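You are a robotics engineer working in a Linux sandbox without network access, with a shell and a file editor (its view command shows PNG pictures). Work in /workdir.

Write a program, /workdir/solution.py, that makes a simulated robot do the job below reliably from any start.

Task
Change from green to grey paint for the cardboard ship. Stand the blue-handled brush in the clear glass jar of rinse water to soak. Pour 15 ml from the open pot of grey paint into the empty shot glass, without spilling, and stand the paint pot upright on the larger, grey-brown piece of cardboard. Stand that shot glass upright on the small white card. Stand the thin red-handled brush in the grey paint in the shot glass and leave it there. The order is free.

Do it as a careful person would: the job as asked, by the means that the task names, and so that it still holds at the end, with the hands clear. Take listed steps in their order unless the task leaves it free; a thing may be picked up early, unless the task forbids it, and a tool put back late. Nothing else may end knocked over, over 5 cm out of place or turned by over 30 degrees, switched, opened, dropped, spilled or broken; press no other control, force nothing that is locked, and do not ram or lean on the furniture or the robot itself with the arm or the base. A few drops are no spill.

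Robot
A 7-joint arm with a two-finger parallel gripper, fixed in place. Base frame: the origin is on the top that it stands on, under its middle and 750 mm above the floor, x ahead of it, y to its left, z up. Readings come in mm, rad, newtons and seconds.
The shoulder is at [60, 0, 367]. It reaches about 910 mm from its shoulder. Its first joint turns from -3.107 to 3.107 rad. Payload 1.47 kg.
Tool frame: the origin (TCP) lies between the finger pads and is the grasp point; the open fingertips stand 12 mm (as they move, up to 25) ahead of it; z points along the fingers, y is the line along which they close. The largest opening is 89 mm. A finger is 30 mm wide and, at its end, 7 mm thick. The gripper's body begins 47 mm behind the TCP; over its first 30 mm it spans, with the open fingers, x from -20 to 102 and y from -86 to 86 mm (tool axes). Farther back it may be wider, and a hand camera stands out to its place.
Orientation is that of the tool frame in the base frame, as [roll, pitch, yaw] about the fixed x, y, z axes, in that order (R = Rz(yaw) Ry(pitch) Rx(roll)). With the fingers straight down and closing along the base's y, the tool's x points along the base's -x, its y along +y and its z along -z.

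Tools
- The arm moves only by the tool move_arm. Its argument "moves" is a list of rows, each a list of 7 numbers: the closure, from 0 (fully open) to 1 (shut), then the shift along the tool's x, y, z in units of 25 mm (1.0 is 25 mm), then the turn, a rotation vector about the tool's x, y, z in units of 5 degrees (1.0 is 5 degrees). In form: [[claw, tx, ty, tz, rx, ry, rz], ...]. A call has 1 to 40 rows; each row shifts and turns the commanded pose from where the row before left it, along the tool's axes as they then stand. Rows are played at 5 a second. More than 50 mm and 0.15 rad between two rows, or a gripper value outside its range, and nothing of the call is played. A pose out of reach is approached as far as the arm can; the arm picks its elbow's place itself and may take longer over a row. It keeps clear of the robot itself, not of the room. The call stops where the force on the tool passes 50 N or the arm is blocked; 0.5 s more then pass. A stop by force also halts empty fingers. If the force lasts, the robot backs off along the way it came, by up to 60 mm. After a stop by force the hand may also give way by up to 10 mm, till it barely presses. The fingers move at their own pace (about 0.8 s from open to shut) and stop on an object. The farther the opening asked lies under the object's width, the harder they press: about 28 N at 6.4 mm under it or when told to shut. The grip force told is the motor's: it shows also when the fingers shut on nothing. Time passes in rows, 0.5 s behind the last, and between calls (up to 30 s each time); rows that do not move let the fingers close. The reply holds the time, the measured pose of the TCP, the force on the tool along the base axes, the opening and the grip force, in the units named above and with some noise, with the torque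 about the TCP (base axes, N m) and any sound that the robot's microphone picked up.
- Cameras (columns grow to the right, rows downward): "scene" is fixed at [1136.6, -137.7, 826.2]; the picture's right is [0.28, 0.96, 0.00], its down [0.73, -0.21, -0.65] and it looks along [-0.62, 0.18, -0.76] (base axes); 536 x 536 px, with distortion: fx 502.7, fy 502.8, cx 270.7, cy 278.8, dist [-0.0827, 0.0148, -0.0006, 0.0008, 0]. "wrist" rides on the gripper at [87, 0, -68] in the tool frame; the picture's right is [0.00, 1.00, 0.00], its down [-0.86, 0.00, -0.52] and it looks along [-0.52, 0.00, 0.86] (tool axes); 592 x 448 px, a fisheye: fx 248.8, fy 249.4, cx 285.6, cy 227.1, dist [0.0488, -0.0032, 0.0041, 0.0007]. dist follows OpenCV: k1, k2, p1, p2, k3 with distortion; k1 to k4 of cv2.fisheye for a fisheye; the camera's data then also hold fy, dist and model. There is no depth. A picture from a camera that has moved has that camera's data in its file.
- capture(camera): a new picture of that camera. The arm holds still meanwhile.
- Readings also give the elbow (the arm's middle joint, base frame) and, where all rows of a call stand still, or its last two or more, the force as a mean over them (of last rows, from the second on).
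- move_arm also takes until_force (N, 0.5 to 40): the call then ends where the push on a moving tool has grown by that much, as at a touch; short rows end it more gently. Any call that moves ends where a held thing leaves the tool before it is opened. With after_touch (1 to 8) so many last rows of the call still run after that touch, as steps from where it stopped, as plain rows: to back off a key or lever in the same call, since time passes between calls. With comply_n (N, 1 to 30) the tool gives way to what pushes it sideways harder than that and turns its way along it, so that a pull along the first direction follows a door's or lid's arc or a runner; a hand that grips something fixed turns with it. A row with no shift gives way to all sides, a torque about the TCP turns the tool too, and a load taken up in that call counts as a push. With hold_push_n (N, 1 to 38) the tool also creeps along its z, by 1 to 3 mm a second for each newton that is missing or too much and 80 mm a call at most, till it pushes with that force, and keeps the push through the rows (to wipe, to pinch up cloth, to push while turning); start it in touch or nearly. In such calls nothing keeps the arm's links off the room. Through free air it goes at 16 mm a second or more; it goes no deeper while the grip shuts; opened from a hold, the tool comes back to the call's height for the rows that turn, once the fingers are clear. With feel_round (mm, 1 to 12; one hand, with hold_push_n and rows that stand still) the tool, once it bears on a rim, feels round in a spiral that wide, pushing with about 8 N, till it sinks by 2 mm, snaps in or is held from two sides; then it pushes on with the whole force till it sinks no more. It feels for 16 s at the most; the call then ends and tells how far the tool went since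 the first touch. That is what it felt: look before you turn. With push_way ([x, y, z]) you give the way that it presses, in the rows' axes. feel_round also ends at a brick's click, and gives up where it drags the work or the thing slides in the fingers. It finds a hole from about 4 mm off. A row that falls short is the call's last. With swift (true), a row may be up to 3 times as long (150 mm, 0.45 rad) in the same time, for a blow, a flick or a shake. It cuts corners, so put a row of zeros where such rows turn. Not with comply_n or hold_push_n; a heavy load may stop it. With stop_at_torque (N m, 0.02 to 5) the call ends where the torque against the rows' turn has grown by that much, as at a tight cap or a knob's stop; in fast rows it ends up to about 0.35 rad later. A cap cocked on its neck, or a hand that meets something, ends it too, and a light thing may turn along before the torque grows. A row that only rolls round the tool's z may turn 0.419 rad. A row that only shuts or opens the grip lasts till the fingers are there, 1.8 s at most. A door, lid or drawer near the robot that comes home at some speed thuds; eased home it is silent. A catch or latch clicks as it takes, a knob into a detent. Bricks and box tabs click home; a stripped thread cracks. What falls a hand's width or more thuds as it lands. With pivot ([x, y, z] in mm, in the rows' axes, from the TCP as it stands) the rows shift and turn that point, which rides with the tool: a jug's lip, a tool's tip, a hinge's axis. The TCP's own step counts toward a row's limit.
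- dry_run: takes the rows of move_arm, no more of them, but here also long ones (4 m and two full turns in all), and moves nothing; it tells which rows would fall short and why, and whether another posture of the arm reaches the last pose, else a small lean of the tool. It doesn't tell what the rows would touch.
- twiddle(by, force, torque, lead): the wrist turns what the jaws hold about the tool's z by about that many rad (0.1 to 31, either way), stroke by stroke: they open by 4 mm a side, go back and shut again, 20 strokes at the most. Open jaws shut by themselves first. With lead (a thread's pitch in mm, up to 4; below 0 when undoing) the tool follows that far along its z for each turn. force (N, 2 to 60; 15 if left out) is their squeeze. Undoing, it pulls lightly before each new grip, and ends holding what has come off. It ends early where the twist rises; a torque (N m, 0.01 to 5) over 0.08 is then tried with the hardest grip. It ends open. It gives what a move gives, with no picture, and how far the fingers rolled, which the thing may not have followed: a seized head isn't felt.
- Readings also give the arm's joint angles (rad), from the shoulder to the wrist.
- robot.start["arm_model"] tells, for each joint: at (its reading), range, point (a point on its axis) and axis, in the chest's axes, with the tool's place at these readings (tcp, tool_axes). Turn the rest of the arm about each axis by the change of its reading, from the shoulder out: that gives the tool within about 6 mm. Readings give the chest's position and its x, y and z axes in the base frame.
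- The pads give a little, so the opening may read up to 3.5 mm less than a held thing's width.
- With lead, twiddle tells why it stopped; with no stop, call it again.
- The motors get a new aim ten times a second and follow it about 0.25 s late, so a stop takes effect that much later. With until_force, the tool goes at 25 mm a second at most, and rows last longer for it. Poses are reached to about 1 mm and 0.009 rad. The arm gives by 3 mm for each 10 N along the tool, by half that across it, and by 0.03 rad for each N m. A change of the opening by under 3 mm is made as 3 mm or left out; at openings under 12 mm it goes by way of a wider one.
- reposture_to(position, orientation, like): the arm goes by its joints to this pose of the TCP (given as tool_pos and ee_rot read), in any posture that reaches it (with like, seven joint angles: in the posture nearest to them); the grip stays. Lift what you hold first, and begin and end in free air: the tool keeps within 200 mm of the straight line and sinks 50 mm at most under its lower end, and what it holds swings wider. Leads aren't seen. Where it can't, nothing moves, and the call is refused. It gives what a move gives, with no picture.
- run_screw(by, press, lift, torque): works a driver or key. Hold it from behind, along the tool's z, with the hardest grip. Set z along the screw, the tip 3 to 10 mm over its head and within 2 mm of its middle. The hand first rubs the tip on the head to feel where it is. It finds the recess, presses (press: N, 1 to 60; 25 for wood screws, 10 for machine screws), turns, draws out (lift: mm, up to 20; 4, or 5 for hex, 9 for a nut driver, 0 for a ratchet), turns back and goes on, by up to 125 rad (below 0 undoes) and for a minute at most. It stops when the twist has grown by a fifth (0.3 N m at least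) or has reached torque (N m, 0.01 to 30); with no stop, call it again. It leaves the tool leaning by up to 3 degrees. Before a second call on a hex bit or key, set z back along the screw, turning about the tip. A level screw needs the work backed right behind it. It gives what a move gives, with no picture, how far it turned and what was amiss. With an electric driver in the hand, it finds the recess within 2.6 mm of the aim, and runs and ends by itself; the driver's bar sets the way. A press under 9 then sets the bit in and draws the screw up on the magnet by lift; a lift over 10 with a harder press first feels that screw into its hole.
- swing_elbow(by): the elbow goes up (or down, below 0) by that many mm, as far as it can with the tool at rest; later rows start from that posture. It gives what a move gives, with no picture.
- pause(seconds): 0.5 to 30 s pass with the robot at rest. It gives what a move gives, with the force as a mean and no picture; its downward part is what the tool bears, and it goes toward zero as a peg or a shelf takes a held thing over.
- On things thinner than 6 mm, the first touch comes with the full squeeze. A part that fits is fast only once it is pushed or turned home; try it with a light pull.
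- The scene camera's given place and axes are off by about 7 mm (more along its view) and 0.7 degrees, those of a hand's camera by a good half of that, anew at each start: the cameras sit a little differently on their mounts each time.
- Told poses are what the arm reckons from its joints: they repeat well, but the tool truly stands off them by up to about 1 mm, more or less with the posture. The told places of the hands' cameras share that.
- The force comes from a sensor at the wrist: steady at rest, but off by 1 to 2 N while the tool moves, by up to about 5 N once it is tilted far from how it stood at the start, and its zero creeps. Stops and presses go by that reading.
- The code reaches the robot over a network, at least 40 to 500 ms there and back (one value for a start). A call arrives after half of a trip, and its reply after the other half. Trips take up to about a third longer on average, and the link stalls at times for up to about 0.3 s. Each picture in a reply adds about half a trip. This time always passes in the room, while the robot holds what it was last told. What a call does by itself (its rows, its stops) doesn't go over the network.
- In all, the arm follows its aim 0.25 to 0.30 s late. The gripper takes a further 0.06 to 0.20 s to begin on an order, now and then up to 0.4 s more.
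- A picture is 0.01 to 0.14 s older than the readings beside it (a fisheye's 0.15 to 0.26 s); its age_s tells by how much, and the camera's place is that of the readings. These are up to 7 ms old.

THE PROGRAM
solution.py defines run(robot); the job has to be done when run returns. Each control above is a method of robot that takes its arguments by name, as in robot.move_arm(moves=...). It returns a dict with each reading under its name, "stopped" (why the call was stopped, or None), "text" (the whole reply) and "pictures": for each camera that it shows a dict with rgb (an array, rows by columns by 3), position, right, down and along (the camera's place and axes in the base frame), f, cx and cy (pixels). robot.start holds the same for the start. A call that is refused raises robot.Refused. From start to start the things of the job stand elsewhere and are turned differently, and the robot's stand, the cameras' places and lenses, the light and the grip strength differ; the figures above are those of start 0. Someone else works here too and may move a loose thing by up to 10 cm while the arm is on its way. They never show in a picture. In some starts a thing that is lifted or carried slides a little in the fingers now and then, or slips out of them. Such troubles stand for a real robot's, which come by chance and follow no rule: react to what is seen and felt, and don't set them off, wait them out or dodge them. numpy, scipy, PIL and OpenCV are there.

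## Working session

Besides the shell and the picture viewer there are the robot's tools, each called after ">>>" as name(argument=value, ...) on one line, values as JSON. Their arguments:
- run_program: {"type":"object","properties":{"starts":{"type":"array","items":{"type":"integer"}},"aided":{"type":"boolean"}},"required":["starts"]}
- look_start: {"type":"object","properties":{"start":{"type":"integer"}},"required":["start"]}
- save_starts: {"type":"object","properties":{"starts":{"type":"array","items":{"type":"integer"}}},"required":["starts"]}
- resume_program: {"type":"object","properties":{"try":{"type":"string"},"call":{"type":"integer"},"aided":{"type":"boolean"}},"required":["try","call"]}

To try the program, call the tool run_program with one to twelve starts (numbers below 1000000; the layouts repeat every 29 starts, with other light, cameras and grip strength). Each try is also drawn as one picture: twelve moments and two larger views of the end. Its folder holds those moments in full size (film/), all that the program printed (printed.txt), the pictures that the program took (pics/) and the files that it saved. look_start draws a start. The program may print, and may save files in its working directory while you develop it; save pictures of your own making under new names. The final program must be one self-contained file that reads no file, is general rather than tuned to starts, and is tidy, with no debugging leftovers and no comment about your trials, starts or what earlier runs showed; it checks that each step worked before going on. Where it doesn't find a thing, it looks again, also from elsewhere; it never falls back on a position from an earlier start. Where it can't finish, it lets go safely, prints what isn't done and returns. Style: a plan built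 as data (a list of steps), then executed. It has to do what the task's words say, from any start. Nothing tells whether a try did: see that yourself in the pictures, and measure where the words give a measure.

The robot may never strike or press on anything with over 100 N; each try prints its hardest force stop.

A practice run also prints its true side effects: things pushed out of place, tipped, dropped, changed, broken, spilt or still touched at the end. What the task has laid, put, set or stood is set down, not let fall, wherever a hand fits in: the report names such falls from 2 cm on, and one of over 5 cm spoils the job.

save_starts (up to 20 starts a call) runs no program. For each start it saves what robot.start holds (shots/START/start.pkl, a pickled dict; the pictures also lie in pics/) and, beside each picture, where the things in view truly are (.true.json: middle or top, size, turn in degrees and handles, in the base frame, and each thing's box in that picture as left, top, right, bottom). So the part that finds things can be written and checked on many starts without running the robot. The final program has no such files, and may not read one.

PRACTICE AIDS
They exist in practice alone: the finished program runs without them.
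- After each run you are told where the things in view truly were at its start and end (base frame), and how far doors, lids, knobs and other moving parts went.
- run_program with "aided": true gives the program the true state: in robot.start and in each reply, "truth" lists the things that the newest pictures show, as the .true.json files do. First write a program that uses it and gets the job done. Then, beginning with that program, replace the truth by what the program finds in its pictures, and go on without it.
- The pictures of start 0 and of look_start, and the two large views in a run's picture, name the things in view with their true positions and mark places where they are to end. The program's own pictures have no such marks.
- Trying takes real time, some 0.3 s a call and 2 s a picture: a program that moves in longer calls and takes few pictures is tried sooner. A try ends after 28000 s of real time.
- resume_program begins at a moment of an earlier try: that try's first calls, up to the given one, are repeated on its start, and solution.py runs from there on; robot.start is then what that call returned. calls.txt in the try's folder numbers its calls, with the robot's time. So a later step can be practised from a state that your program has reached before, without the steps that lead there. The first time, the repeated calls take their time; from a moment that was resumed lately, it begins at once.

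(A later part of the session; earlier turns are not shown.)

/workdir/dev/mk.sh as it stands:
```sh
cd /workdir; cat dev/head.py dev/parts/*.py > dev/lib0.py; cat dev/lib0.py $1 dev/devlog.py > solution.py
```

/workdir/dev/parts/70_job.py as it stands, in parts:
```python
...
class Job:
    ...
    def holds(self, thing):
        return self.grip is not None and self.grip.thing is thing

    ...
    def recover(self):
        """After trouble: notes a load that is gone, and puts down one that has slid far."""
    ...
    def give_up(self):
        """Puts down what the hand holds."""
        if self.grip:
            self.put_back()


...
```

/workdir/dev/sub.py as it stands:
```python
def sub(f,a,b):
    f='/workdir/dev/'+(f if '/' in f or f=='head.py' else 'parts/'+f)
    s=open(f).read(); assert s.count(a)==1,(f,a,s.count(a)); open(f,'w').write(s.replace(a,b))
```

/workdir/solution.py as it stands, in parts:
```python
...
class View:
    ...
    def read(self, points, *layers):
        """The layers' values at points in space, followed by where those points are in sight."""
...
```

```bash
cd /workdir/dev; cat parts/40_arm.py parts/45_survey.py parts/50_desk.py devlog.py
```

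```text
# ---------------------------------------------------------------- the arm

class Chain:
    """The arm's kinematics, for many postures at once."""

    def __init__(self, start):
        model, axes = start["arm_model"], np.array(start["chest axes"], float).T
        origin = np.array(start["chest position"], float)
        self.zero, self.limits = np.array(model["at"]), np.array(model["range"])
        self.points = np.array(model["point"]) @ axes.T + origin
        self.axes = unit(np.array(model["axis"]) @ axes.T)
        self.cross = np.array([np.cross(np.eye(3), axis) for axis in self.axes])
        self.tcp = axes @ np.array(model["tcp"]) + origin
        self.tool = axes @ np.array(model["tool_axes"]).T

    def forward(self, q):
        """Tool places and orientations, and a point and the direction of each joint's axis."""
        frame, shift = np.tile(np.eye(3), (len(q), 1, 1)), np.zeros((len(q), 3))
        points, axes = [], []
        for point, axis, cross, angle in zip(self.points, self.axes, self.cross, (q - self.zero).T):
            points.append(frame @ point + shift)
            axes.append(frame @ axis)
            angle = angle[:, None, None]
            frame = frame @ (np.eye(3) + np.sin(angle) * cross + (1 - np.cos(angle)) * (cross @ cross))
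            shift = points[-1] - frame @ point
        return frame @ self.tcp + shift, frame @ self.tool, np.stack(points, 1), np.stack(axes, 1)

    @staticmethod
    def seed(p, frame, bend):
        """Elbow-up postures to start solving from, with the wrist bent one way or the other."""
        q = np.tile([0.0, 0.5, 0.0, 1.7, 0.0, 0.0, 0.0], (len(p), 1))
        q[:, 0], q[:, 5] = bearing(p - 247 * frame[:, :, 2]), 0.8 * bend
        side = np.cross(UP, level(q[:, 0]))
        q[:, 6] = np.arctan2(-np.sum(side * frame[:, :, 0], 1), -np.sum(side * frame[:, :, 1], 1))
        return q

    def settle(self, q, error, rounds, ease, before_round=None):
        """Damped least squares within the joints' ranges. error(p, frame) is a shift and a turn, nan where free."""
        low, high = self.limits.T + [[0.08], [-0.08]]
        change = np.zeros_like(q)
        for _ in range(rounds):
            q = before_round(q) if before_round else q
            p, frame, points, axes = self.forward(q)
            miss = error(p, frame) / (300, 300, 300, 1, 1, 1)
            jacobian = np.concatenate([np.cross(axes, p[:, None] - points) / 300, axes], 2) * ~np.isnan(miss[:, None])
            miss = np.nan_to_num(miss)
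            weighted = jacobian * (ease * np.clip(np.where(change > 0, high - q, q - low) / 0.1, 1e-3, 1))[..., None]
            gram = np.swapaxes(jacobian, 1, 2) @ weighted + 2e-4 * np.eye(6)
            change = (weighted @ np.linalg.solve(gram, miss[..., None]))[..., 0]
            change *= np.minimum(1, 0.35 / (np.abs(change).max(1, keepdims=True) + 1e-9))
            q = np.clip(q + change, low, high)
        return q, 300 * np.linalg.norm(miss, axis=1)

    def solve(self, p, frame, q, rounds=30):
        """Postures near q for the poses, and the miss of each in mm."""
        return self.settle(q, lambda now, now_frame: np.hstack([p - now, turn_between(now_frame, frame)]), rounds,
                           np.array([1, 1, 0.03, 1, 1, 1, 1]))

    def bands(self, first, last, upright, count=17):
        """Short ways from postures to postures that hold the height, and keep an axis of the tool upright if one is given."""
        heights = np.linspace(self.forward(first)[0][:, 2], self.forward(last)[0][:, 2], count, axis=1).ravel()

        def tighten(q):
            q = q.reshape(len(first), count, 7)
            q[:, 0], q[:, -1] = first, last
            q[:, 1:-1] = (q[:, :-2] + q[:, 1:-1] + q[:, 2:]) / 3
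            return q.reshape(-1, 7)

        def error(p, frame):
            miss = np.full((len(p), 6), np.nan)
            miss[:, 2] = heights - p[:, 2]
            if upright is not None:
                miss[:, 3:5] = np.cross(frame @ upright, UP)[:, :2]
            return miss

        q = np.linspace(first, last, count, axis=1).reshape(-1, 7)
        return self.settle(q, error, 40, np.array([1, 1, 0.1, 1, 1, 1, 1]), tighten)[0].reshape(len(first), count, 7)

    def corners(self, path):
        """As few of a path's postures as give nearly the same path when joined by straight lines."""
        run_ = np.r_[0, np.cumsum(np.linalg.norm(np.diff(path, axis=0), axis=1) + 1e-6)]
        p, frames, _, _ = self.forward(path)
        short_p, short_frames, _, _ = self.forward(path[0] + (run_ / run_[-1])[:, None] * (path[-1] - path[0]))
        off = np.maximum(np.linalg.norm(p - short_p, axis=1) / 20, np.linalg.norm(turn_between(frames, short_frames), axis=1) / 0.12)
        if len(path) > 2 and (off.max() > 1 or np.linalg.norm(p[-1] - p[0]) > 400):
            k = np.argmax(off) if off.max() > 1 else len(path) // 2
            return self.corners(path[:k + 1]) + self.corners(path[k:])
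        return [path[-1]]


class Trouble(Exception):
    """A step did not work; it may be tried again."""


class Setback(Trouble):
    """Trouble that is worth only one more try, as when the arm has run into something."""


class Arm:
    """Moves the tool through poses given in the base frame, and takes pictures."""

    def __init__(self, robot):
        self.robot, self.chain = robot, Chain(robot.start)
        self.claw, self.mount, self.told_mounts = 0.0, MOUNT, []
        self.note(robot.start)
        self.aim = self.p, self.frame

    def note(self, reply):
        self.p = np.array(reply["tool_pos"], float)
        self.frame = Rotation.from_euler("xyz", reply["ee_rot"]).as_matrix()
        self.q = np.array(reply["joint angles"], float)
        self.width = reply["gripper_width"]
        self.stopped = reply["stopped"]

    def arrived(self, p, frame, slack=3):
        """Whether the tool stands at the pose; the next rows start from it if so."""
        there = (not self.stopped and np.linalg.norm(self.p - p) < slack
                 and np.linalg.norm(turn_between(self.frame, frame)) < slack / 120)
        self.aim = (p, frame) if there else (self.p, self.frame)
        return there

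    def rows(self, way, step, swing):
        """Rows of move_arm that lead straight from pose to pose, and the pose after each."""
        (p, frame), rows, poses = self.aim, [], []
        for goal, goal_frame in way:
            shift, spin = goal - p, turn_between(frame, goal_frame)
            count = int(max(np.linalg.norm(shift) / step, np.linalg.norm(spin) / swing, 0.01) + 0.999)
            for _ in range(count):
                row = [self.claw, *(shift @ frame / count / 25), *(spin @ frame / count / (5 * DEG))]
                rows.append([float(value) for value in row])
                p, frame = p + shift / count, turn(spin / count) @ frame
                poses.append((p, frame))
        return rows, poses

    def attempt(self, way, step=48, swing=0.14, **options):
        """Goes along the poses; tells whether the last one was reached."""
        rows, poses = self.rows(way, step, swing)
        for first in range(0, len(rows), 40):
            self.note(self.robot.move_arm(moves=rows[first:first + 40], **options))
            if not self.arrived(*poses[min(first + 40, len(rows)) - 1]):
                return False
        return True

    def follow(self, way, step=48, swing=0.14, **options):
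        if not self.attempt(way, step, swing, **options):
            raise Trouble(f"the arm stopped short ({self.stopped or 'out of reach'})")

    def go(self, p, frame=None, **options):
        self.follow([(p, self.aim[1] if frame is None else frame)], **options)

    def touch(self, p, force):
        """Creeps towards a place; tells whether something was met on the way."""
        self.attempt([(p, self.aim[1])], step=1.5, until_force=force)
        return bool(self.stopped)

    def swing_to(self, q, pose=None):
        """Goes by the joints to a posture; by way of rows where the arm will not."""
        p, frame = pose or [value[0] for value in self.chain.forward(q[None])[:2]]
        try:
            self.note(self.robot.reposture_to(position=p.tolist(), like=q.tolist(),
                                              orientation=Rotation.from_matrix(frame).as_euler("xyz").tolist()))
        except self.robot.Refused as why:
            print('  refused', why)
            between = self.chain.forward(np.linspace(self.q, q, 3 + int(np.abs(q - self.q).max() / 0.1))[1:-1])
            self.attempt([*zip(*between[:2]), (p, frame)], step=30)
        self.arrived(p, frame, 10)

    def travel(self, path, pose):
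        """Follows a path of postures, which ends in the pose."""
        corners = self.chain.corners(path)
        for q in corners:
            before = self.q
            self.swing_to(q, pose if q is corners[-1] else None)
            if self.stopped and "left the tool" in self.stopped:
                raise Trouble("the load has slipped out of the fingers")
            if self.stopped:
                setback = Setback(f"the arm was stopped ({self.stopped})")
                self.swing_to(before)
                raise setback
        self.follow([pose])

    def open_to(self, width):
        self.claw = float(np.clip(1 - width / OPENING, 0, 1))
        self.note(self.robot.move_arm(moves=[[self.claw, 0, 0, 0, 0, 0, 0]] * 2))

    def look(self):
        picture = self.robot.capture(camera="wrist")["pictures"]["wrist"]
        self.told_mounts.append((picture["position"] - self.p) @ self.frame)
        p = picture["position"] - self.frame @ np.mean(self.told_mounts, 0)
        return View(picture, p, self.frame, self.width, self.mount)


def desk_sector(views):
    """The bearings between which the far part of the desk lies."""
    bearings = np.arange(-110, 111) * DEG
    ring = polar(np.arange(720, 860, 10.0)[:, None], bearings, 0)
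    votes = sum(seen & (wood > 0.7) for wood, seen in (view.read(ring, view.wood) for view in views))
    wood = ndimage.binary_opening((votes >= 2).mean(0) > 0.3, iterations=2)
    if not wood.any():
        raise Trouble("the desk is not in sight")
    return bearings[wood][[0, -1]]


def survey(arm, twist):
    """Pictures of the whole desk from high above it, and the bearing of its middle."""
    def look_from(radius, heading, pitch):
        p, frame = polar(radius, heading + twist, SURVEY_HEIGHT), facing(heading + twist, pitch * DEG)
        q, _ = arm.chain.solve(p[None], frame[None], arm.chain.seed(p[None], frame[None], 1))
        arm.travel(arm.chain.bands(arm.q[None], q, None)[0], (p, frame))
        return arm.look()

    side = 1 if bearing(arm.p) > 0 else -1
    views = [look_from(380, side * heading * DEG, 73) for heading in (72, 36, 0, -36, -72)]
    low, high = desk_sector(views)
    headings = low + (high - low) * np.array([0.15, 0.55, 0.95])[::side]
    views += [look_from(540, heading, 62) for heading in headings]
    views += [look_from(700, heading, 58) for heading in headings[::-1]]
    views += [look_from(300, headings.mean() + side * heading * DEG, 86) for heading in (-22, 28)]
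    arm.mount = camera_mount(views)
    for view in views:
        view.seat(arm.mount)
    return views, headings.mean()


# ---------------------------------------------------------------- the desk and what stands on it

def desk_top(grid, vote):
    """The rectangle that takes in the most votes for wood, and the heading of one of its sides."""
    best = np.zeros(vote.shape, bool), 0.0
    for heading in np.arange(0, 90) * DEG:
        strips = [np.ones(vote.shape, bool)] * 2
        for k in (0, 1, 0, 1):
            bins = ((grid - grid[0, 0]) @ level(heading + k * np.pi / 2) / CELL).astype(int)
            bins -= bins.min()
            total = np.cumsum(np.bincount(bins.ravel(), (vote * strips[1 - k]).ravel()))
            last = np.argmax(total - np.minimum.accumulate(total))
            strips[k] = (bins > np.argmin(total[:last + 1])) & (bins <= last)
        if vote[strips[0] & strips[1]].sum() > vote[best[0]].sum():
            best = strips[0] & strips[1], heading
    return best


def wall(views, top, heading):
    """Points of the wall: it rises behind that edge of the desk beyond which the pictures show the most blue."""
    def blueness(points):
        return sum((seen & (log[:, 2] - log[:, 0] > 0.3)).sum() for log, seen in (view.read(points, view.log) for view in views))

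    along = np.arange(-1000, 1001, 20.0)[:, None]
    edges = [((top @ out).max() * out + along * np.cross(UP, out), out) for out in level(heading + np.arange(4) * np.pi / 2)]
    edge, out = max(edges, key=lambda pair: blueness(pair[0] + 70 * pair[1]))
    return (edge + 10 * out + np.arange(0, 700, 25.0)[:, None, None] * UP).reshape(-1, 3)


def block(low, high, step=12):
    ticks = [np.linspace(a, b, int((b - a) / step) + 2) for a, b in zip(low, high)]
    return np.stack(np.meshgrid(*ticks), -1).reshape(-1, 3)


def tube(centre, radius, top):
    ring = centre + radius * level(np.arange(0, 360, 15) * DEG)
    return (ring + np.arange(top, 0, -8.0)[:, None, None] * UP).reshape(-1, 3)


def outside(thing, place, points):
    """How far points lie outside the footprint of a thing."""
    offset = points - place.centre
    if isinstance(thing, Vessel):
        return np.hypot(offset[..., 0], offset[..., 1]) - thing.radius
    width = thing.width if isinstance(thing, Sheet) else 3 * thing.radius
    return np.maximum(np.abs(offset @ level(place.heading)) - thing.length / 2,
                      np.abs(offset @ level(place.heading + np.pi / 2)) - width / 2)


class Desk:
    """Where the things of the job are, and the room that is not known to be free."""

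    def __init__(self, views, heading):
        self.centre = polar(400, heading, 0)
        self.grid = lattice(self.centre, 630, CELL, 0)
        self.heights = np.arange(0, 225, 8.0)
        wood, seen = fuse(views, self.grid, lambda view, points: view.read(points, np.float32(view.wood > 0.68)), 900)
        top, side = desk_top(self.grid, np.where(seen & (span(self.grid) > 300), wood - 0.35, 0.02))
        self.top = ndimage.binary_erosion(top)
        self.fixed = np.vstack([wall(views, self.grid[top], side), block(*STAND), tube(np.zeros(3), 70, 450)])
        self.solid = np.repeat(self.top[..., None], len(self.heights), 2)
        self.sightings = np.zeros(self.solid.shape, np.int16)
        self.accounted = np.zeros(self.top.shape, bool)
        self.places, self.standing, self.trees = {}, {}, {}
        for view in views:
            self.carve(view)

    def carve(self, view):
        """Frees the room through which a picture shows the bare desk, or the red cap of the closed paint pot."""
        cells = np.nonzero(self.solid)
        heights, bare = self.heights[cells[2]], np.float32(view.wood > 0.68)
        low = np.maximum(bare, cv2.dilate(np.float32(view.red > 0.7), disc(4)))
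        bare, low, seen = view.read(self.grid[cells[:2]] + heights[:, None] * UP, cv2.erode(bare, disc(1)), cv2.erode(low, disc(1)))
        self.solid[cells] = ~(seen & (np.where(heights > POT.top + 10, low, bare) > 0.9))
        self.sightings[cells] += seen
        self.trees = {}

    def may_hold(self, thing, points):
        """Whether the thing can be at these points: on the desk before the robot, and not where another vessel is."""
        cells = np.moveaxis((points - self.grid[0, 0])[..., :2] / CELL, -1, 0)
        free = ndimage.map_coordinates(self.top, cells, order=0) & (points @ unit(at(self.centre, 0)) > 90)
        for other, place in self.places.items():
            if isinstance(thing, Vessel) and isinstance(other, Vessel) and other is not thing:
                free &= outside(other, place, points) > 8
        return free

    def note(self, thing, place):
        if isinstance(thing, Vessel):
            place.centre[2] = sum(sheet.top for sheet in (CARD, CARDBOARD)
                                  if outside(sheet, self.places[sheet], place.centre) < 0)
        self.places[thing] = place
        self.accounted |= outside(thing, place, self.grid) < 14
        self.trees = {}

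    def stand(self, brush, ends):
        self.standing[brush], self.trees = ends, {}

    def lose(self, thing, near):
        """Notes that the thing has to be searched for."""
        self.places[thing], self.trees = Sighting(at(near, 0), 0.0, 0.0), {}
        self.standing.pop(thing, None)

    def clutter(self):
        """Points of all that rises from the desk and is not a thing of the job."""
        layer = self.solid[..., 0] & ~self.accounted
        layer = ndimage.binary_dilation(ndimage.binary_opening(layer, np.ones((2, 2)))) & layer
        points = [self.grid[layer]]
        for k, z in list(enumerate(self.heights))[1:]:
            layer = (ndimage.binary_dilation(layer) if k % 2 else layer) & self.solid[..., k] & ~self.accounted
            if z > 125:
                layer &= self.sightings[..., k] >= 4
            points.append(self.grid[layer] + z * UP)
            if k == 2:      # paint may stand in a glass, which the pictures show as free room
                points += [self.grid[layer] + z * UP for z in (30, 40, GLASS.top)]
        return np.vstack(points)

    def obstacles(self, *but):
        """A search tree of all that is in the way, but for the things named."""
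        if but in self.trees:
            return self.trees[but]
        points = [self.fixed, self.clutter()]
        for thing, place in self.places.items():
            if thing in but or isinstance(thing, Sheet):
                continue
            if isinstance(thing, Vessel):
                points.append(tube(place.centre, thing.radius, thing.top))
            elif thing in self.standing:
                points.append(np.linspace(*self.standing[thing], 30))
            else:
                along = np.linspace(-0.5, 0.5, 30)[:, None] * thing.length * level(place.heading)
                points.append(at(place.centre, 2 * thing.radius) + along)
        self.trees[but] = cKDTree(np.vstack(points), balanced_tree=False)
        return self.trees[but]



# ---- development logging
import pickle, time, sys, traceback
import builtins
_OUT = open('dev.txt', 'w')
def print(*a, **k): builtins.print(*a, **k, file=_OUT, flush=True)
LOG = []; TAG = ['']; TRUTH = {}
def _wrap(robot):
    class W:
        start = robot.start; Refused = robot.Refused; calls = 0
        def __getattr__(s, name):
            f = getattr(robot, name)
            def g(**k):
                r = f(**k); W.calls += 1
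                if isinstance(r, dict):
                    if 'tool_pos' in r: W.last = r
                    for t in r.get('truth') or []:
                        old = TRUTH.get(t['name']); TRUTH[t['name']] = t
                    W.trace.append(dict(n=W.calls, name=name, tag=TAG[0], truth=r.get('truth'), **{a: r.get(a) for a in ('clock','tool_pos','ee_rot','gripper_width','force','stopped','joint angles')}))
                    if r.get('stopped') and 'as was asked' not in r['stopped']: print('  [stop]', W.calls, r['stopped'])
                    if name == 'capture':
                        l = W.last
                        LOG.append(dict(pic=list(r['pictures'].values())[0], p=np.array(l['tool_pos'], float), R=Rotation.from_euler('xyz', l['ee_rot']).as_matrix(), w=l['gripper_width'], truth=r.get('truth'), q=l['joint angles'], tag=sys._getframe(2).f_code.co_name + '/' + sys._getframe(3).f_code.co_name, n=W.calls))
                return r
            return g
    W.last = robot.start; W.trace = []
    return W()
_run = run
def run(robot):
    w = _wrap(robot); t0 = time.process_time()
    try: _run(w)
    except Exception as e: builtins.print('EXC', repr(e), [f'{f.name}:{f.lineno}' for f in traceback.extract_tb(e.__traceback__)[2:]])
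    builtins.print(' | '.join(x.strip() for x in open('dev.txt') if x.startswith(('  the ', '  no ', 'NOT', 'About'))))
    builtins.print('cpu', round(time.process_time() - t0), 'calls', w.calls, 'pics', len(LOG))
    pickle.dump(dict(log=LOG, start=robot.start, trace=w.trace), open('log.pkl', 'wb'))
NAME={POT:'grey paint pot',GLASS:'empty shot glass',JAR:'rinse jar',CARD:'white name card',CARDBOARD:'cardboard test panel',RED:'round paint brush',BLUE:'flat paint brush'}
def DEV(thing, place):
    t = TRUTH.get(NAME[thing])
    return '' if t is None else f"err {(place.centre[:2] - t['centre'][:2]).round(1)}"
def DEVG(job):
    g, a = job.grip, job.arm; t = TRUTH.get(NAME[g.thing])
    if t is None: return ''
    axis = a.frame @ g.axes[:, 2]; mid = a.p + a.frame @ g.foot + axis * (g.thing.top if isinstance(g.thing, Vessel) else g.thing.length) / 2
    tilt = np.arccos(axis[2]) / DEG; tilt = tilt if isinstance(g.thing, Vessel) else abs(90 - tilt)
    return f"inhand {((t['centre'] - mid) @ a.frame).round(1)} tilt {t['tilt']} vs {tilt:.0f}"
```

```bash
cd /workdir/dev; cat parts/60_plan.py parts/62_seat.py
```

```text
# ---------------------------------------------------------------- grips, and ways for the hand

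@dataclass
class Grip:
    """How a thing sits in the hand. A thing's own z runs from its foot (a brush's tip) to its top."""
    thing: object
    foot: np.ndarray    # in the tool frame
    axes: np.ndarray    # the thing's axes in the tool frame
    cost: float = 0.0

    def poses(self, foot, axes):
        """Tool poses that give the thing these poses."""
        frame = axes @ self.axes.T
        return foot - frame @ self.foot, frame

    def spheres(self):
        if isinstance(self.thing, Vessel):
            heights, radius = np.array([15.0, 35.0]), self.thing.radius + 4
        else:
            heights, radius = np.linspace(4, self.thing.length, 14), 8.0
        return np.c_[self.foot + heights[:, None] * self.axes[:, 2], np.full(len(heights), radius)]


def make_grip(thing, pitch, height, ahead, cost, flipped=False):
    """The hand pitched down along the thing's x, with the TCP at a height on its axis or short of it."""
    axes = (facing(0, pitch * DEG) @ spun(np.pi * flipped)).T
    return Grip(thing, axes @ (ahead, 0, -height), axes, cost)


def grips(thing):
    """The grips that suit a thing."""
    if thing is POT:
        return [make_grip(thing, pitch, 30, 0, abs(pitch - 45) * 0.6) for pitch in (38, 45, 52, 59)]
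    if thing is GLASS:
        return [make_grip(thing, pitch, height, ahead, 1.2 * ahead + 0.1 * abs(pitch - 50))
                for pitch in (38, 44, 52, 62) for height, ahead in ((40, 0), (45, 6), (48, 11))]
    choice = []
    for pitch, flipped, cost in ((0, False, 0), (12, False, 24), (22, False, 44), (33, False, 90), (0, True, 30)):
        s, c = np.sin(pitch * DEG), np.cos(pitch * DEG)
        ahead = fingertip(0) * c + PAD * s - thing.radius
        for pinch in thing.pinches:
            height = pinch + fingertip(0) * s - PAD * c * (pitch > 0)
            choice.append(make_grip(thing, pitch, height, ahead, cost + 0.016 * (pinch - thing.pinches[0]) ** 2, flipped))
    return choice


def hand_spheres(width):
    """Spheres (x, y, z, radius) around the hand, in the tool frame; the first eight are the pads."""
    tip, half = fingertip(width), width / 2
    pads = [(x, s * (half + 4.5), tip - z, 8) for x in (-8, 8) for z in (7, 22) for s in (1, -1)]
    sides = [(0, half + 11, tip - 44, 17), (0, half + 27, tip - 64, 19), (0, 0.4 * half + 50, -72, 18),
             (0, 28, -68, 23), (0, 22, -105, 32), (0, 16, -140, 38), (94, 7, -76, 23)]
    middle = [(-47, 0, -86, 21), (-47, 0, -110, 21), (55, 0, -100, 25), (0, 0, -185, 44), (0, 0, -230, 44), (0, 0, -275, 46)]
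    return np.array(pads + [(x, s * y, z, r) for x, y, z, r in sides for s in (1, -1)] + middle)


def spun(angles):
    return turn(np.asarray(angles, float)[..., None] * UP)


def leaning(towards, lean):
    return turn(np.asarray(lean, float)[..., None] * level(towards + np.pi / 2))


def sequence(*poses):
    """Stacks the poses of many candidate ways: places (ways, poses, 3) and frames (ways, poses, 3, 3)."""
    places, frames = zip(*poses)
    return np.stack(places, 1), np.stack(frames, 1)


def only(ways):
    """The poses of a single way."""
    return list(zip(ways[0][0], ways[1][0]))


def pick_ways(grip, place, choices):
    """Straight in along the fingers, or slanting inwards near the robot's own foot.

    A choice is the hand's heading for a vessel, and its roll for a brush."""
    thing, foot, axes = grip.thing, place.centre, spun(choices[:, 0])
    if isinstance(thing, Brush):
        foot = at(foot + thing.length / 2 * level(place.heading), thing.radius)
        axes = spun(place.heading + np.pi) @ turn([0, np.pi / 2, 0]) @ axes
    p, frame = grip.poses(foot, axes)
    back = -120 * frame[:, :, 2] + np.maximum(240 - span(p), 0)[:, None] * level(bearing(p))
    return sequence(*[(p + share * back, frame) for share in (1, 2 / 3, 1 / 3, 0)])


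def place_ways(grip, place, choices):
    """From where the spot is in sight, over it and down. A choice is a heading and an offset from the spot."""
    heading = choices[:, 0]
    p, frame = grip.poses(place.centre + choices[:, 1:] @ np.eye(2, 3), spun(heading))
    return sequence((p - 90 * level(heading) + 130 * UP, frame), (p + 70 * UP, frame), (p + 25 * UP, frame), (p, frame))


def pour_pose(grip, glass, heading, tilt):
    """The pot's lip just past the middle of the glass, as low as the pot's side and the fingertips let it come."""
    s, c = np.sin(tilt), np.cos(tilt)
    bulge, overlap = POT.radius - LIP, GLASS.radius + PAST
    side = min((overlap + bulge * c) * c / max(s, 0.01), POT.top * c + 4 * (1 - s)) + bulge * s + 6
    corner = ((PAD, 0, fingertip(2 * POT.radius)) - grip.foot) @ grip.axes - (LIP, 0, POT.top)
    rise, axes = max(side, corner @ (s, 0, -c) + 2.5), spun(heading) @ turn([0, tilt, 0])
    lip = glass.centre + (GLASS.top + rise) * UP + PAST * level(heading)
    return grip.poses(lip - axes @ (LIP, 0, POT.top), axes)


def pour_ways(grip, glass, choices):
    heading = choices[:, 0]
    p, frame = pour_pose(grip, glass, heading, 0.0)
    return sequence((p - 70 * level(heading) + 40 * UP, frame),
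                    *[pour_pose(grip, glass, heading, tilt * DEG) for tilt in (0, 30, 50, 70, 90)])


def aimed(frame, sight, target, height):
    """The tool's places from which the camera, at a height over the target, has it in a direction of the tool frame."""
    way = (frame @ np.asarray(sight)[..., None])[..., 0]
    return target + way * (height / way[:, 2])[:, None] - frame @ MOUNT


def stand_ways(grip, vessel, place, choices):
    """From where the vessel is in sight, over it, tip first down to the floor, over towards the rim, and away.

    A choice is a heading, the way to lean, and the side of the fingers on which the vessel is seen."""
    heading, towards, side = choices.T
    depth, inward = vessel.top - vessel.floor, -level(towards)
    floor = place.centre + vessel.floor * UP
    steep = leaning(towards, STEEP) @ spun(heading)
    entry = floor + 0.5 * depth * np.tan(STEEP) * inward
    over = entry + (depth + 25) * UP
    lean, below = (STEEP, 1.2) if grip.axes[0, 2] > 0 else (55 * DEG, 0.0)
    p, frame = grip.poses(over, leaning(heading, lean) @ spun(heading))
    sight = side[:, None] * (0, 0.65, 0) + (-below, 0, 1)
    lookout = aimed(frame, sight, place.centre, (p + frame @ MOUNT)[:, 2] + 15), frame
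    out, gap = vessel.floor_radius - 8, vessel.mouth - 8
    p, frame = grip.poses(floor + out * inward, leaning(towards, np.arctan2(out + gap, depth)) @ spun(heading))
    return sequence(lookout, grip.poses(over, steep), grip.poses(entry, steep), (p, frame), (p - 70 * frame[:, :, 2], frame))


def combinations(*values):
    return np.stack(np.meshgrid(*values), -1).reshape(-1, len(values))


def clearances(chain, tree, p, frame, q, spheres):
    """For each pose, the least gap between the obstacles and the spheres or the forearm."""
    joints = chain.forward(q)[2]
    arm = np.stack([joints[:, 5] + share * (joints[:, 3] - joints[:, 5]) for share in (0, 0.25, 0.5)], 1)
    centres = np.concatenate([p[:, None] + spheres[:, :3] @ np.swapaxes(frame, 1, 2), arm], 1)
    radii = np.r_[spheres[:, 3], 62, 52, 52]
    gaps = tree.query(centres, distance_upper_bound=115)[0] - radii
    over = centres[:, 8:, 2] - radii[8:]
    return np.minimum(gaps.min(1), 2 * over.min(1))


def strain(chain, q, miss):
    """The cost of postures that are stretched, folded or twisted."""
    spare = REACH - np.linalg.norm(chain.forward(q)[2][:, 5] - SHOULDER, axis=1)
    excess = np.maximum(np.abs(q) - (3.0, 2.0, 0.2, 2.5, 2.0, 2.4, 2.7), 0)
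    return (UNREACHED * (miss > 1) + 300 * (spare < 2) + 0.12 * np.maximum(18 - spare, 0) ** 2
            + excess @ (0, 0, 15, 25, 20, 20, 25) + 300 * np.maximum(q[:, 3] - 3.04, 0))


def crowding(gap, wanted=30):
    return 0.04 * np.maximum(wanted - gap, 0) ** 2 + 12 * np.maximum(6 - gap, 0)


@dataclass
class Way:
    cost: float
    gap: float
    choice: np.ndarray
    start: tuple        # the pose in which it begins
    q: np.ndarray       # and the posture


class Planner:
    """Chooses grips and ways that the arm can reach and that keep clear of things."""

    def __init__(self, arm, desk):
        self.arm, self.chain, self.desk = arm, arm.chain, desk
        self.failed = []    # where ways began that did not work

    def best(self, ways, choices, costs, tree, width, load=None):
        """The cheapest of the candidate ways, each tried with the wrist bent either way."""
        places, frames, choices, costs = (np.concatenate([value, value]) for value in (*ways, choices, costs))
        q = self.chain.seed(places[:, 0], frames[:, 0], np.repeat((1, -1), len(costs) // 2))
        spheres, postures, worst, gap = hand_spheres(width), [], 0, np.inf
        for p, frame in zip(np.swapaxes(places, 0, 1), np.swapaxes(frames, 0, 1)):
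            q, miss = self.chain.solve(p, frame, q, 14 if postures else 30)
            worst = np.maximum(worst, strain(self.chain, q, miss))
            carried = spheres if postures or not load else np.vstack([spheres, load.spheres()])
            gap = np.minimum(gap, clearances(self.chain, tree, p, frame, q, carried))
            postures.append(q)
        swing = np.abs(np.diff(postures, axis=0)).max((0, 2))
        total = (costs + worst + crowding(gap) + 20 * np.maximum(swing - 0.7, 0)
                 + 0.7 * np.abs(postures[0] - self.arm.q)[:, 4:].sum(1))
        for start in self.failed:
            total += 15 * (np.linalg.norm(places[:, 0] - start, axis=1) < 30)
        k = np.argmin(total)
        return Way(total[k], gap[k], choices[k:k + 1], (places[k, 0], frames[k, 0]), postures[0][k])

    @staticmethod
    def headings(place, step):
        return bearing(place.centre) + np.arange(-(150 // step), 150 // step + 1) * step * DEG

    @staticmethod
    def slant(place, headings):
        return 2 * (headings - bearing(place.centre)) ** 2

    def pick(self, grip):
        thing = grip.thing
        place = self.desk.places[thing]
        if isinstance(thing, Vessel):
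            choices = self.headings(place, 7)[:, None]
            costs = self.slant(place, choices[:, 0])
        else:
            choices = np.array([[0], [5], [-5], [10], [-10]]) * DEG
            costs = 0.4 * (choices[:, 0] / DEG) ** 2
        return self.best(pick_ways(grip, place, choices), choices, costs, self.desk.obstacles(thing), thing.gape)

    def place(self, grip, place, sheet=None):
        """On a sheet, the vessel may stand off the middle as long as it stays well inside."""
        offsets = np.zeros((1, 2))
        if sheet:
            room = np.array([sheet.length, sheet.width]) / 2 - 27
            offsets = (combinations((-1, -0.5, 0, 0.5, 1), (-1, 0, 1)) * room) @ spun(place.heading)[:2, :2].T
        headings = self.headings(place, 10)
        choices = np.c_[np.repeat(headings, len(offsets)), np.tile(offsets, (len(headings), 1))]
        costs = self.slant(place, choices[:, 0]) + 0.7 * np.hypot(choices[:, 1], choices[:, 2])
        tree = self.desk.obstacles(grip.thing)
        costs += 3 * crowding(tree.query(place.centre + choices[:, 1:] @ np.eye(2, 3) + 10 * UP)[0] - grip.thing.radius, 20)
        return self.best(place_ways(grip, place, choices), choices, costs, tree, grip.thing.gape)

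    def pour(self, grip, glass):
        choices = self.headings(glass, 7)[:, None]
        return self.best(pour_ways(grip, glass, choices), choices, self.slant(glass, choices[:, 0]),
                         self.desk.obstacles(POT, GLASS), 2 * POT.radius)

    def stand(self, grip, vessel):
        """The brush is to lean away from whatever the hand has yet to get at."""
        brush, place = grip.thing, self.desk.places[vessel]
        choices = combinations(self.headings(place, 20), bearing(place.centre) + np.arange(0, 360, 45) * DEG, (1, -1))
        costs = self.slant(place, choices[:, 0])
        handles = [np.linspace(*resting(brush, vessel, place, towards), 8)[4:] for towards in choices[:, 1]]
        costs += crowding(self.desk.obstacles(brush, vessel).query(handles)[0].min(1), 45)
        for other in (RED, BLUE, GLASS, JAR):
            if other not in (brush, vessel) and not self.desk.standing:
                apart = np.linalg.norm((handles - self.desk.places[other].centre)[..., :2], axis=-1).min(1)
                costs += 0.15 * np.maximum(220 - apart, 0)
        return self.best(stand_ways(grip, vessel, place, choices), choices, costs, self.desk.obstacles(brush), RELEASE, grip)

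    def viewpoint(self, centre, grip):
        """A pose from which the camera has the place in the free part of its picture."""
        choices = combinations(self.headings(Sighting(centre, 0.0, 1.0), 30), np.array([50, 65, 80]) * DEG, (250, 310, 370))
        heading, pitch, height = choices.T
        frame, sight = facing(heading, pitch), (-0.2, 0, 1)
        if grip and isinstance(grip.thing, Vessel):
            frame = spun(heading) @ grip.axes.T
        elif grip:
            frame, sight = facing(heading, pitch / 2), (-0.7, 0.6, 1)
        p = aimed(frame, sight, centre, height)
        costs = 2 * (heading - bearing(centre)) ** 2 + 0.05 * height + 10 * (1 + frame[:, 2] @ unit(np.array(sight)))
        return self.best(sequence((p, frame), (p - 30 * UP, frame)), choices, costs,
                         self.desk.obstacles(*([grip.thing] if grip else [])), OPENING, grip)

    def route(self, way, grip):
        """Postures that lead up, across and down to the start of a way, no higher than is needed."""
        arm, chain = self.arm, self.chain
        spheres = np.vstack([hand_spheres(arm.width)] + ([grip.spheres()] if grip else []))
        tree = self.desk.obstacles(*([grip.thing] if grip else []))
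        upright = grip.axes[:, 2] if grip and isinstance(grip.thing, Vessel) else None
        heights = np.arange(100, 501, 40)
        poses = np.array([arm.p, way.start[0]]), np.array([arm.frame, way.start[1]])
        ladder = [np.array([arm.q, way.q])]
        for height in heights:
            raised = np.c_[poses[0][:, :2], np.maximum(poses[0][:, 2], height)]
            ladder.append(chain.solve(raised, poses[1], ladder[-1], 8)[0])
        ups, downs = np.swapaxes(ladder, 0, 1)
        best, least = None, np.inf
        for k, band in enumerate(chain.bands(ups[1:], downs[1:], upright)):
            q = np.linspace(band[:-1], band[1:], 3, endpoint=False).reshape(-1, 7)
            p, frames, _, _ = chain.forward(q)
            lowest = (p[:, None, 2] + frames[:, 2] @ spheres[:, :3].T - spheres[:, 3]).min()
            tilt = 0 if upright is None else np.arccos(min(1, (frames @ upright)[:, 2].min())) / DEG
            cost = (crowding(clearances(chain, tree, p, frames, q, spheres).min() - 15, 40) + 0.03 * heights[k]
                    + 0.5 * max(JAR.top + 10 - lowest, 0) + 0.2 * tilt ** 2 + 200 * max(q[:, 3].max() - 2.85, 0))
            if cost < least:
                best, least, info = np.vstack([ups[:k + 1], band, downs[k::-1]]), cost, (heights[k], round(cost), round(tilt))
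        print('route', *info, end=' ')
        return best

    def grip(self, thing, *uses):
        """The grip that serves best for picking the thing up and for all that follows, and its cost."""
        rated = sorted(((grip.cost + self.pick(grip).cost, grip) for grip in grips(thing)), key=lambda pair: pair[0])
        best, least = None, np.inf
        for cost, grip in rated:
            for use in uses:
                cost += use(grip).cost if cost < least else 0
            if cost < least:
                best, least = grip, cost
        return best, least

    def pouring_place(self, pot_grip):
        """Where the glass is, if it can be poured into there, or else a free spot on the bare desk."""
        here = self.desk.places[GLASS]
        staying = self.pour(pot_grip, here).cost
        if staying < 20:
            return here
        spots = self.desk.grid[::3, ::3][ndimage.binary_erosion(self.desk.top, iterations=9)[::3, ::3]]
        spots = spots[(span(spots) > 380) & (span(spots) < 700) & (np.abs(bearing(spots) - bearing(self.desk.centre)) < 45 * DEG)]
        room = np.minimum.reduce([self.desk.obstacles(GLASS).query(spots + 10 * UP)[0] - 20]
                                 + [outside(sheet, self.desk.places[sheet], spots) + 25 for sheet in (CARD, CARDBOARD)])
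        costs = 10 + 0.015 * np.linalg.norm(spots - here.centre, axis=1) + crowding(room - 20)
        promise, glass_grip, rated = np.minimum(room, 110) - 3 * costs, grips(GLASS)[3], [(staying, here)]
        for _ in range(12):
            k = np.argmax(promise)
            promise[np.linalg.norm(spots - spots[k], axis=1) < 45] = -np.inf
            spot = Sighting(spots[k], 0.0, 1.0)
            rated.append((costs[k] + self.pour(pot_grip, spot).cost + self.place(glass_grip, spot).cost, spot))
        return min(rated, key=lambda pair: pair[0])[1]


def resting(brush, vessel, place, towards, share=1.0):
    """The two ends of a brush that leans in a vessel, by a share of the most that it can."""
    out = (vessel.floor_radius + vessel.mouth - 6) * share
    rim = place.centre + vessel.top * UP + (vessel.mouth - 3) * level(towards)
    tip = rim - out * level(towards) - (vessel.top - vessel.floor) * UP
    return tip, tip + brush.length * unit(rim - tip)


# ---------------------------------------------------------------- how a thing sits in the hand

def offsets(steps, counts):
    """All combinations of up to so many steps either way."""
    return combinations(*[step * np.arange(-count, count + 1) for step, count in zip(steps, counts)])


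def seat_vessel(view, grip):
    """The grip with the vessel shifted to where the picture shows its rim."""
    thing = grip.thing
    shade = np.log(cv2.GaussianBlur(view.rgb.mean(2), (0, 0), 0.8) + 25) * (1 if thing is POT else -1)
    radii = np.array([16.35, 17.75, 19.15] if thing is POT else [16.2, 17.8, 18.6, 19.4, 21.0])
    rings = radii[:, None, None] * level(np.arange(0, 360, 8) * DEG) @ grip.axes.T
    top, shift = grip.foot + thing.top * grip.axes[:, 2], np.zeros(3)
    for steps, counts in (((0.9, 0.8, 0.9), (26, 1, 26)), ((0.3, 0.3, 0.3), (4, 2, 4))):
        shifts = shift + offsets(steps, counts)
        values = view.read(view.p + (top + shifts[:, None, None] + rings) @ view.frame.T, shade)[0]
        line = values[:, 1:-1].max(1)
        score = np.clip(np.minimum(line - values[:, 0], line - values[:, -1]), 0, 0.4).mean(1)
        shift = shifts[np.argmax(score - 0.001 * np.linalg.norm(shifts, axis=1))]
    return replace(grip, foot=grip.foot + shift * (1, 0, 1)), score.max()


def seat_brush(view, grip):
    """The grip with the brush slid and turned to where the picture shows the two ends of its handle."""
    thing, axis = grip.thing, grip.axes[:, 2]
    pinch, near, best = -grip.foot[0] / axis[0], np.array([1.0, 3.0, 6.0]), np.zeros(4)
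    colour = cv2.blur(np.clip(handle_hue(thing, view), 0, 1), (3, 1))

    def tint(along):
        points = (feet + aside[:, None] * (0, 1, 0))[:, None] + along[:, None] * (turns @ axis)[:, None]
        return view.read(view.p + points @ view.frame.T, colour)[0].mean(1)

    for steps, counts in (((2, 2, 1, 0.8), (32, 12, 5, 1)), ((0.7, 0.7, 0.5, 0.4), (3, 3, 2, 1))):
        choices = best + offsets(steps, counts)
        slide, swing, skew, aside = choices.T
        turns = turn(np.c_[0 * swing, swing, skew] * DEG)
        feet = grip.foot + pinch * axis - (pinch + slide)[:, None] * (turns @ axis)
        ends = tint(thing.head + near) - tint(thing.head - near) + tint(thing.length - near) - tint(thing.length + near)
        score = ends + tint(np.linspace(thing.head + 10, thing.length - 10, 8))
        k = np.argmax(score - np.abs(choices) @ (0.002, 0.008, 0.008, 0))
        best = choices[k]
    return replace(grip, foot=feet[k], axes=turns[k] @ grip.axes), score[k] / 10


def stands_in(view, brush, vessel, place):
    """Whether the picture shows the brush's handle rising from the vessel."""
    choices = combinations(np.arange(0, 360, 4) * DEG, (0.6, 0.8, 0.9, 1.0, 1.1))
    lines = np.array([np.linspace(*resting(brush, vessel, place, *choice), 30)[12:28] for choice in choices])
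    tint, seen = view.read(lines, cv2.dilate(ramp(handle_hue(brush, view), 0.45, 0.7), disc(2)))
    score = (tint * seen).sum(1) / np.maximum(seen.sum(1), 8)
    print('  stands', choices[np.argmax(score)].round(2), score.max().round(2), seen[np.argmax(score)].sum())
    return score.max() > 0.7
```

```bash
cd /workdir/dev; python3 - <<'E'
from sub import sub
sub('70_job.py','''        """Puts down what the hand holds."""
        if self.grip:''','''        """Puts down what the hand holds."""
        self.recover()
        if self.grip:''')
E
sh mk.sh; python3 -c "import ast;ast.parse(open('/workdir/solution.py').read())"; ls /workdir /workdir/runs | tail -30; df -h /workdir | tail -1
```

```text
021_start3
021_start8
022_start17
022_start19
022_start21
022_start23
022_start25
022_start26
022_start27
022_start8
023_start11
023_start13
023_start14
023_start15
023_start16
023_start2
023_start20
023_start4
023_start5
023_start6
023_start7
023_start9
024_start0
024_start10
024_start11
024_start2
024_start24
024_start26
024_start28
024_start6
/dev/vda        252G  4.9G   77G   6% /
```

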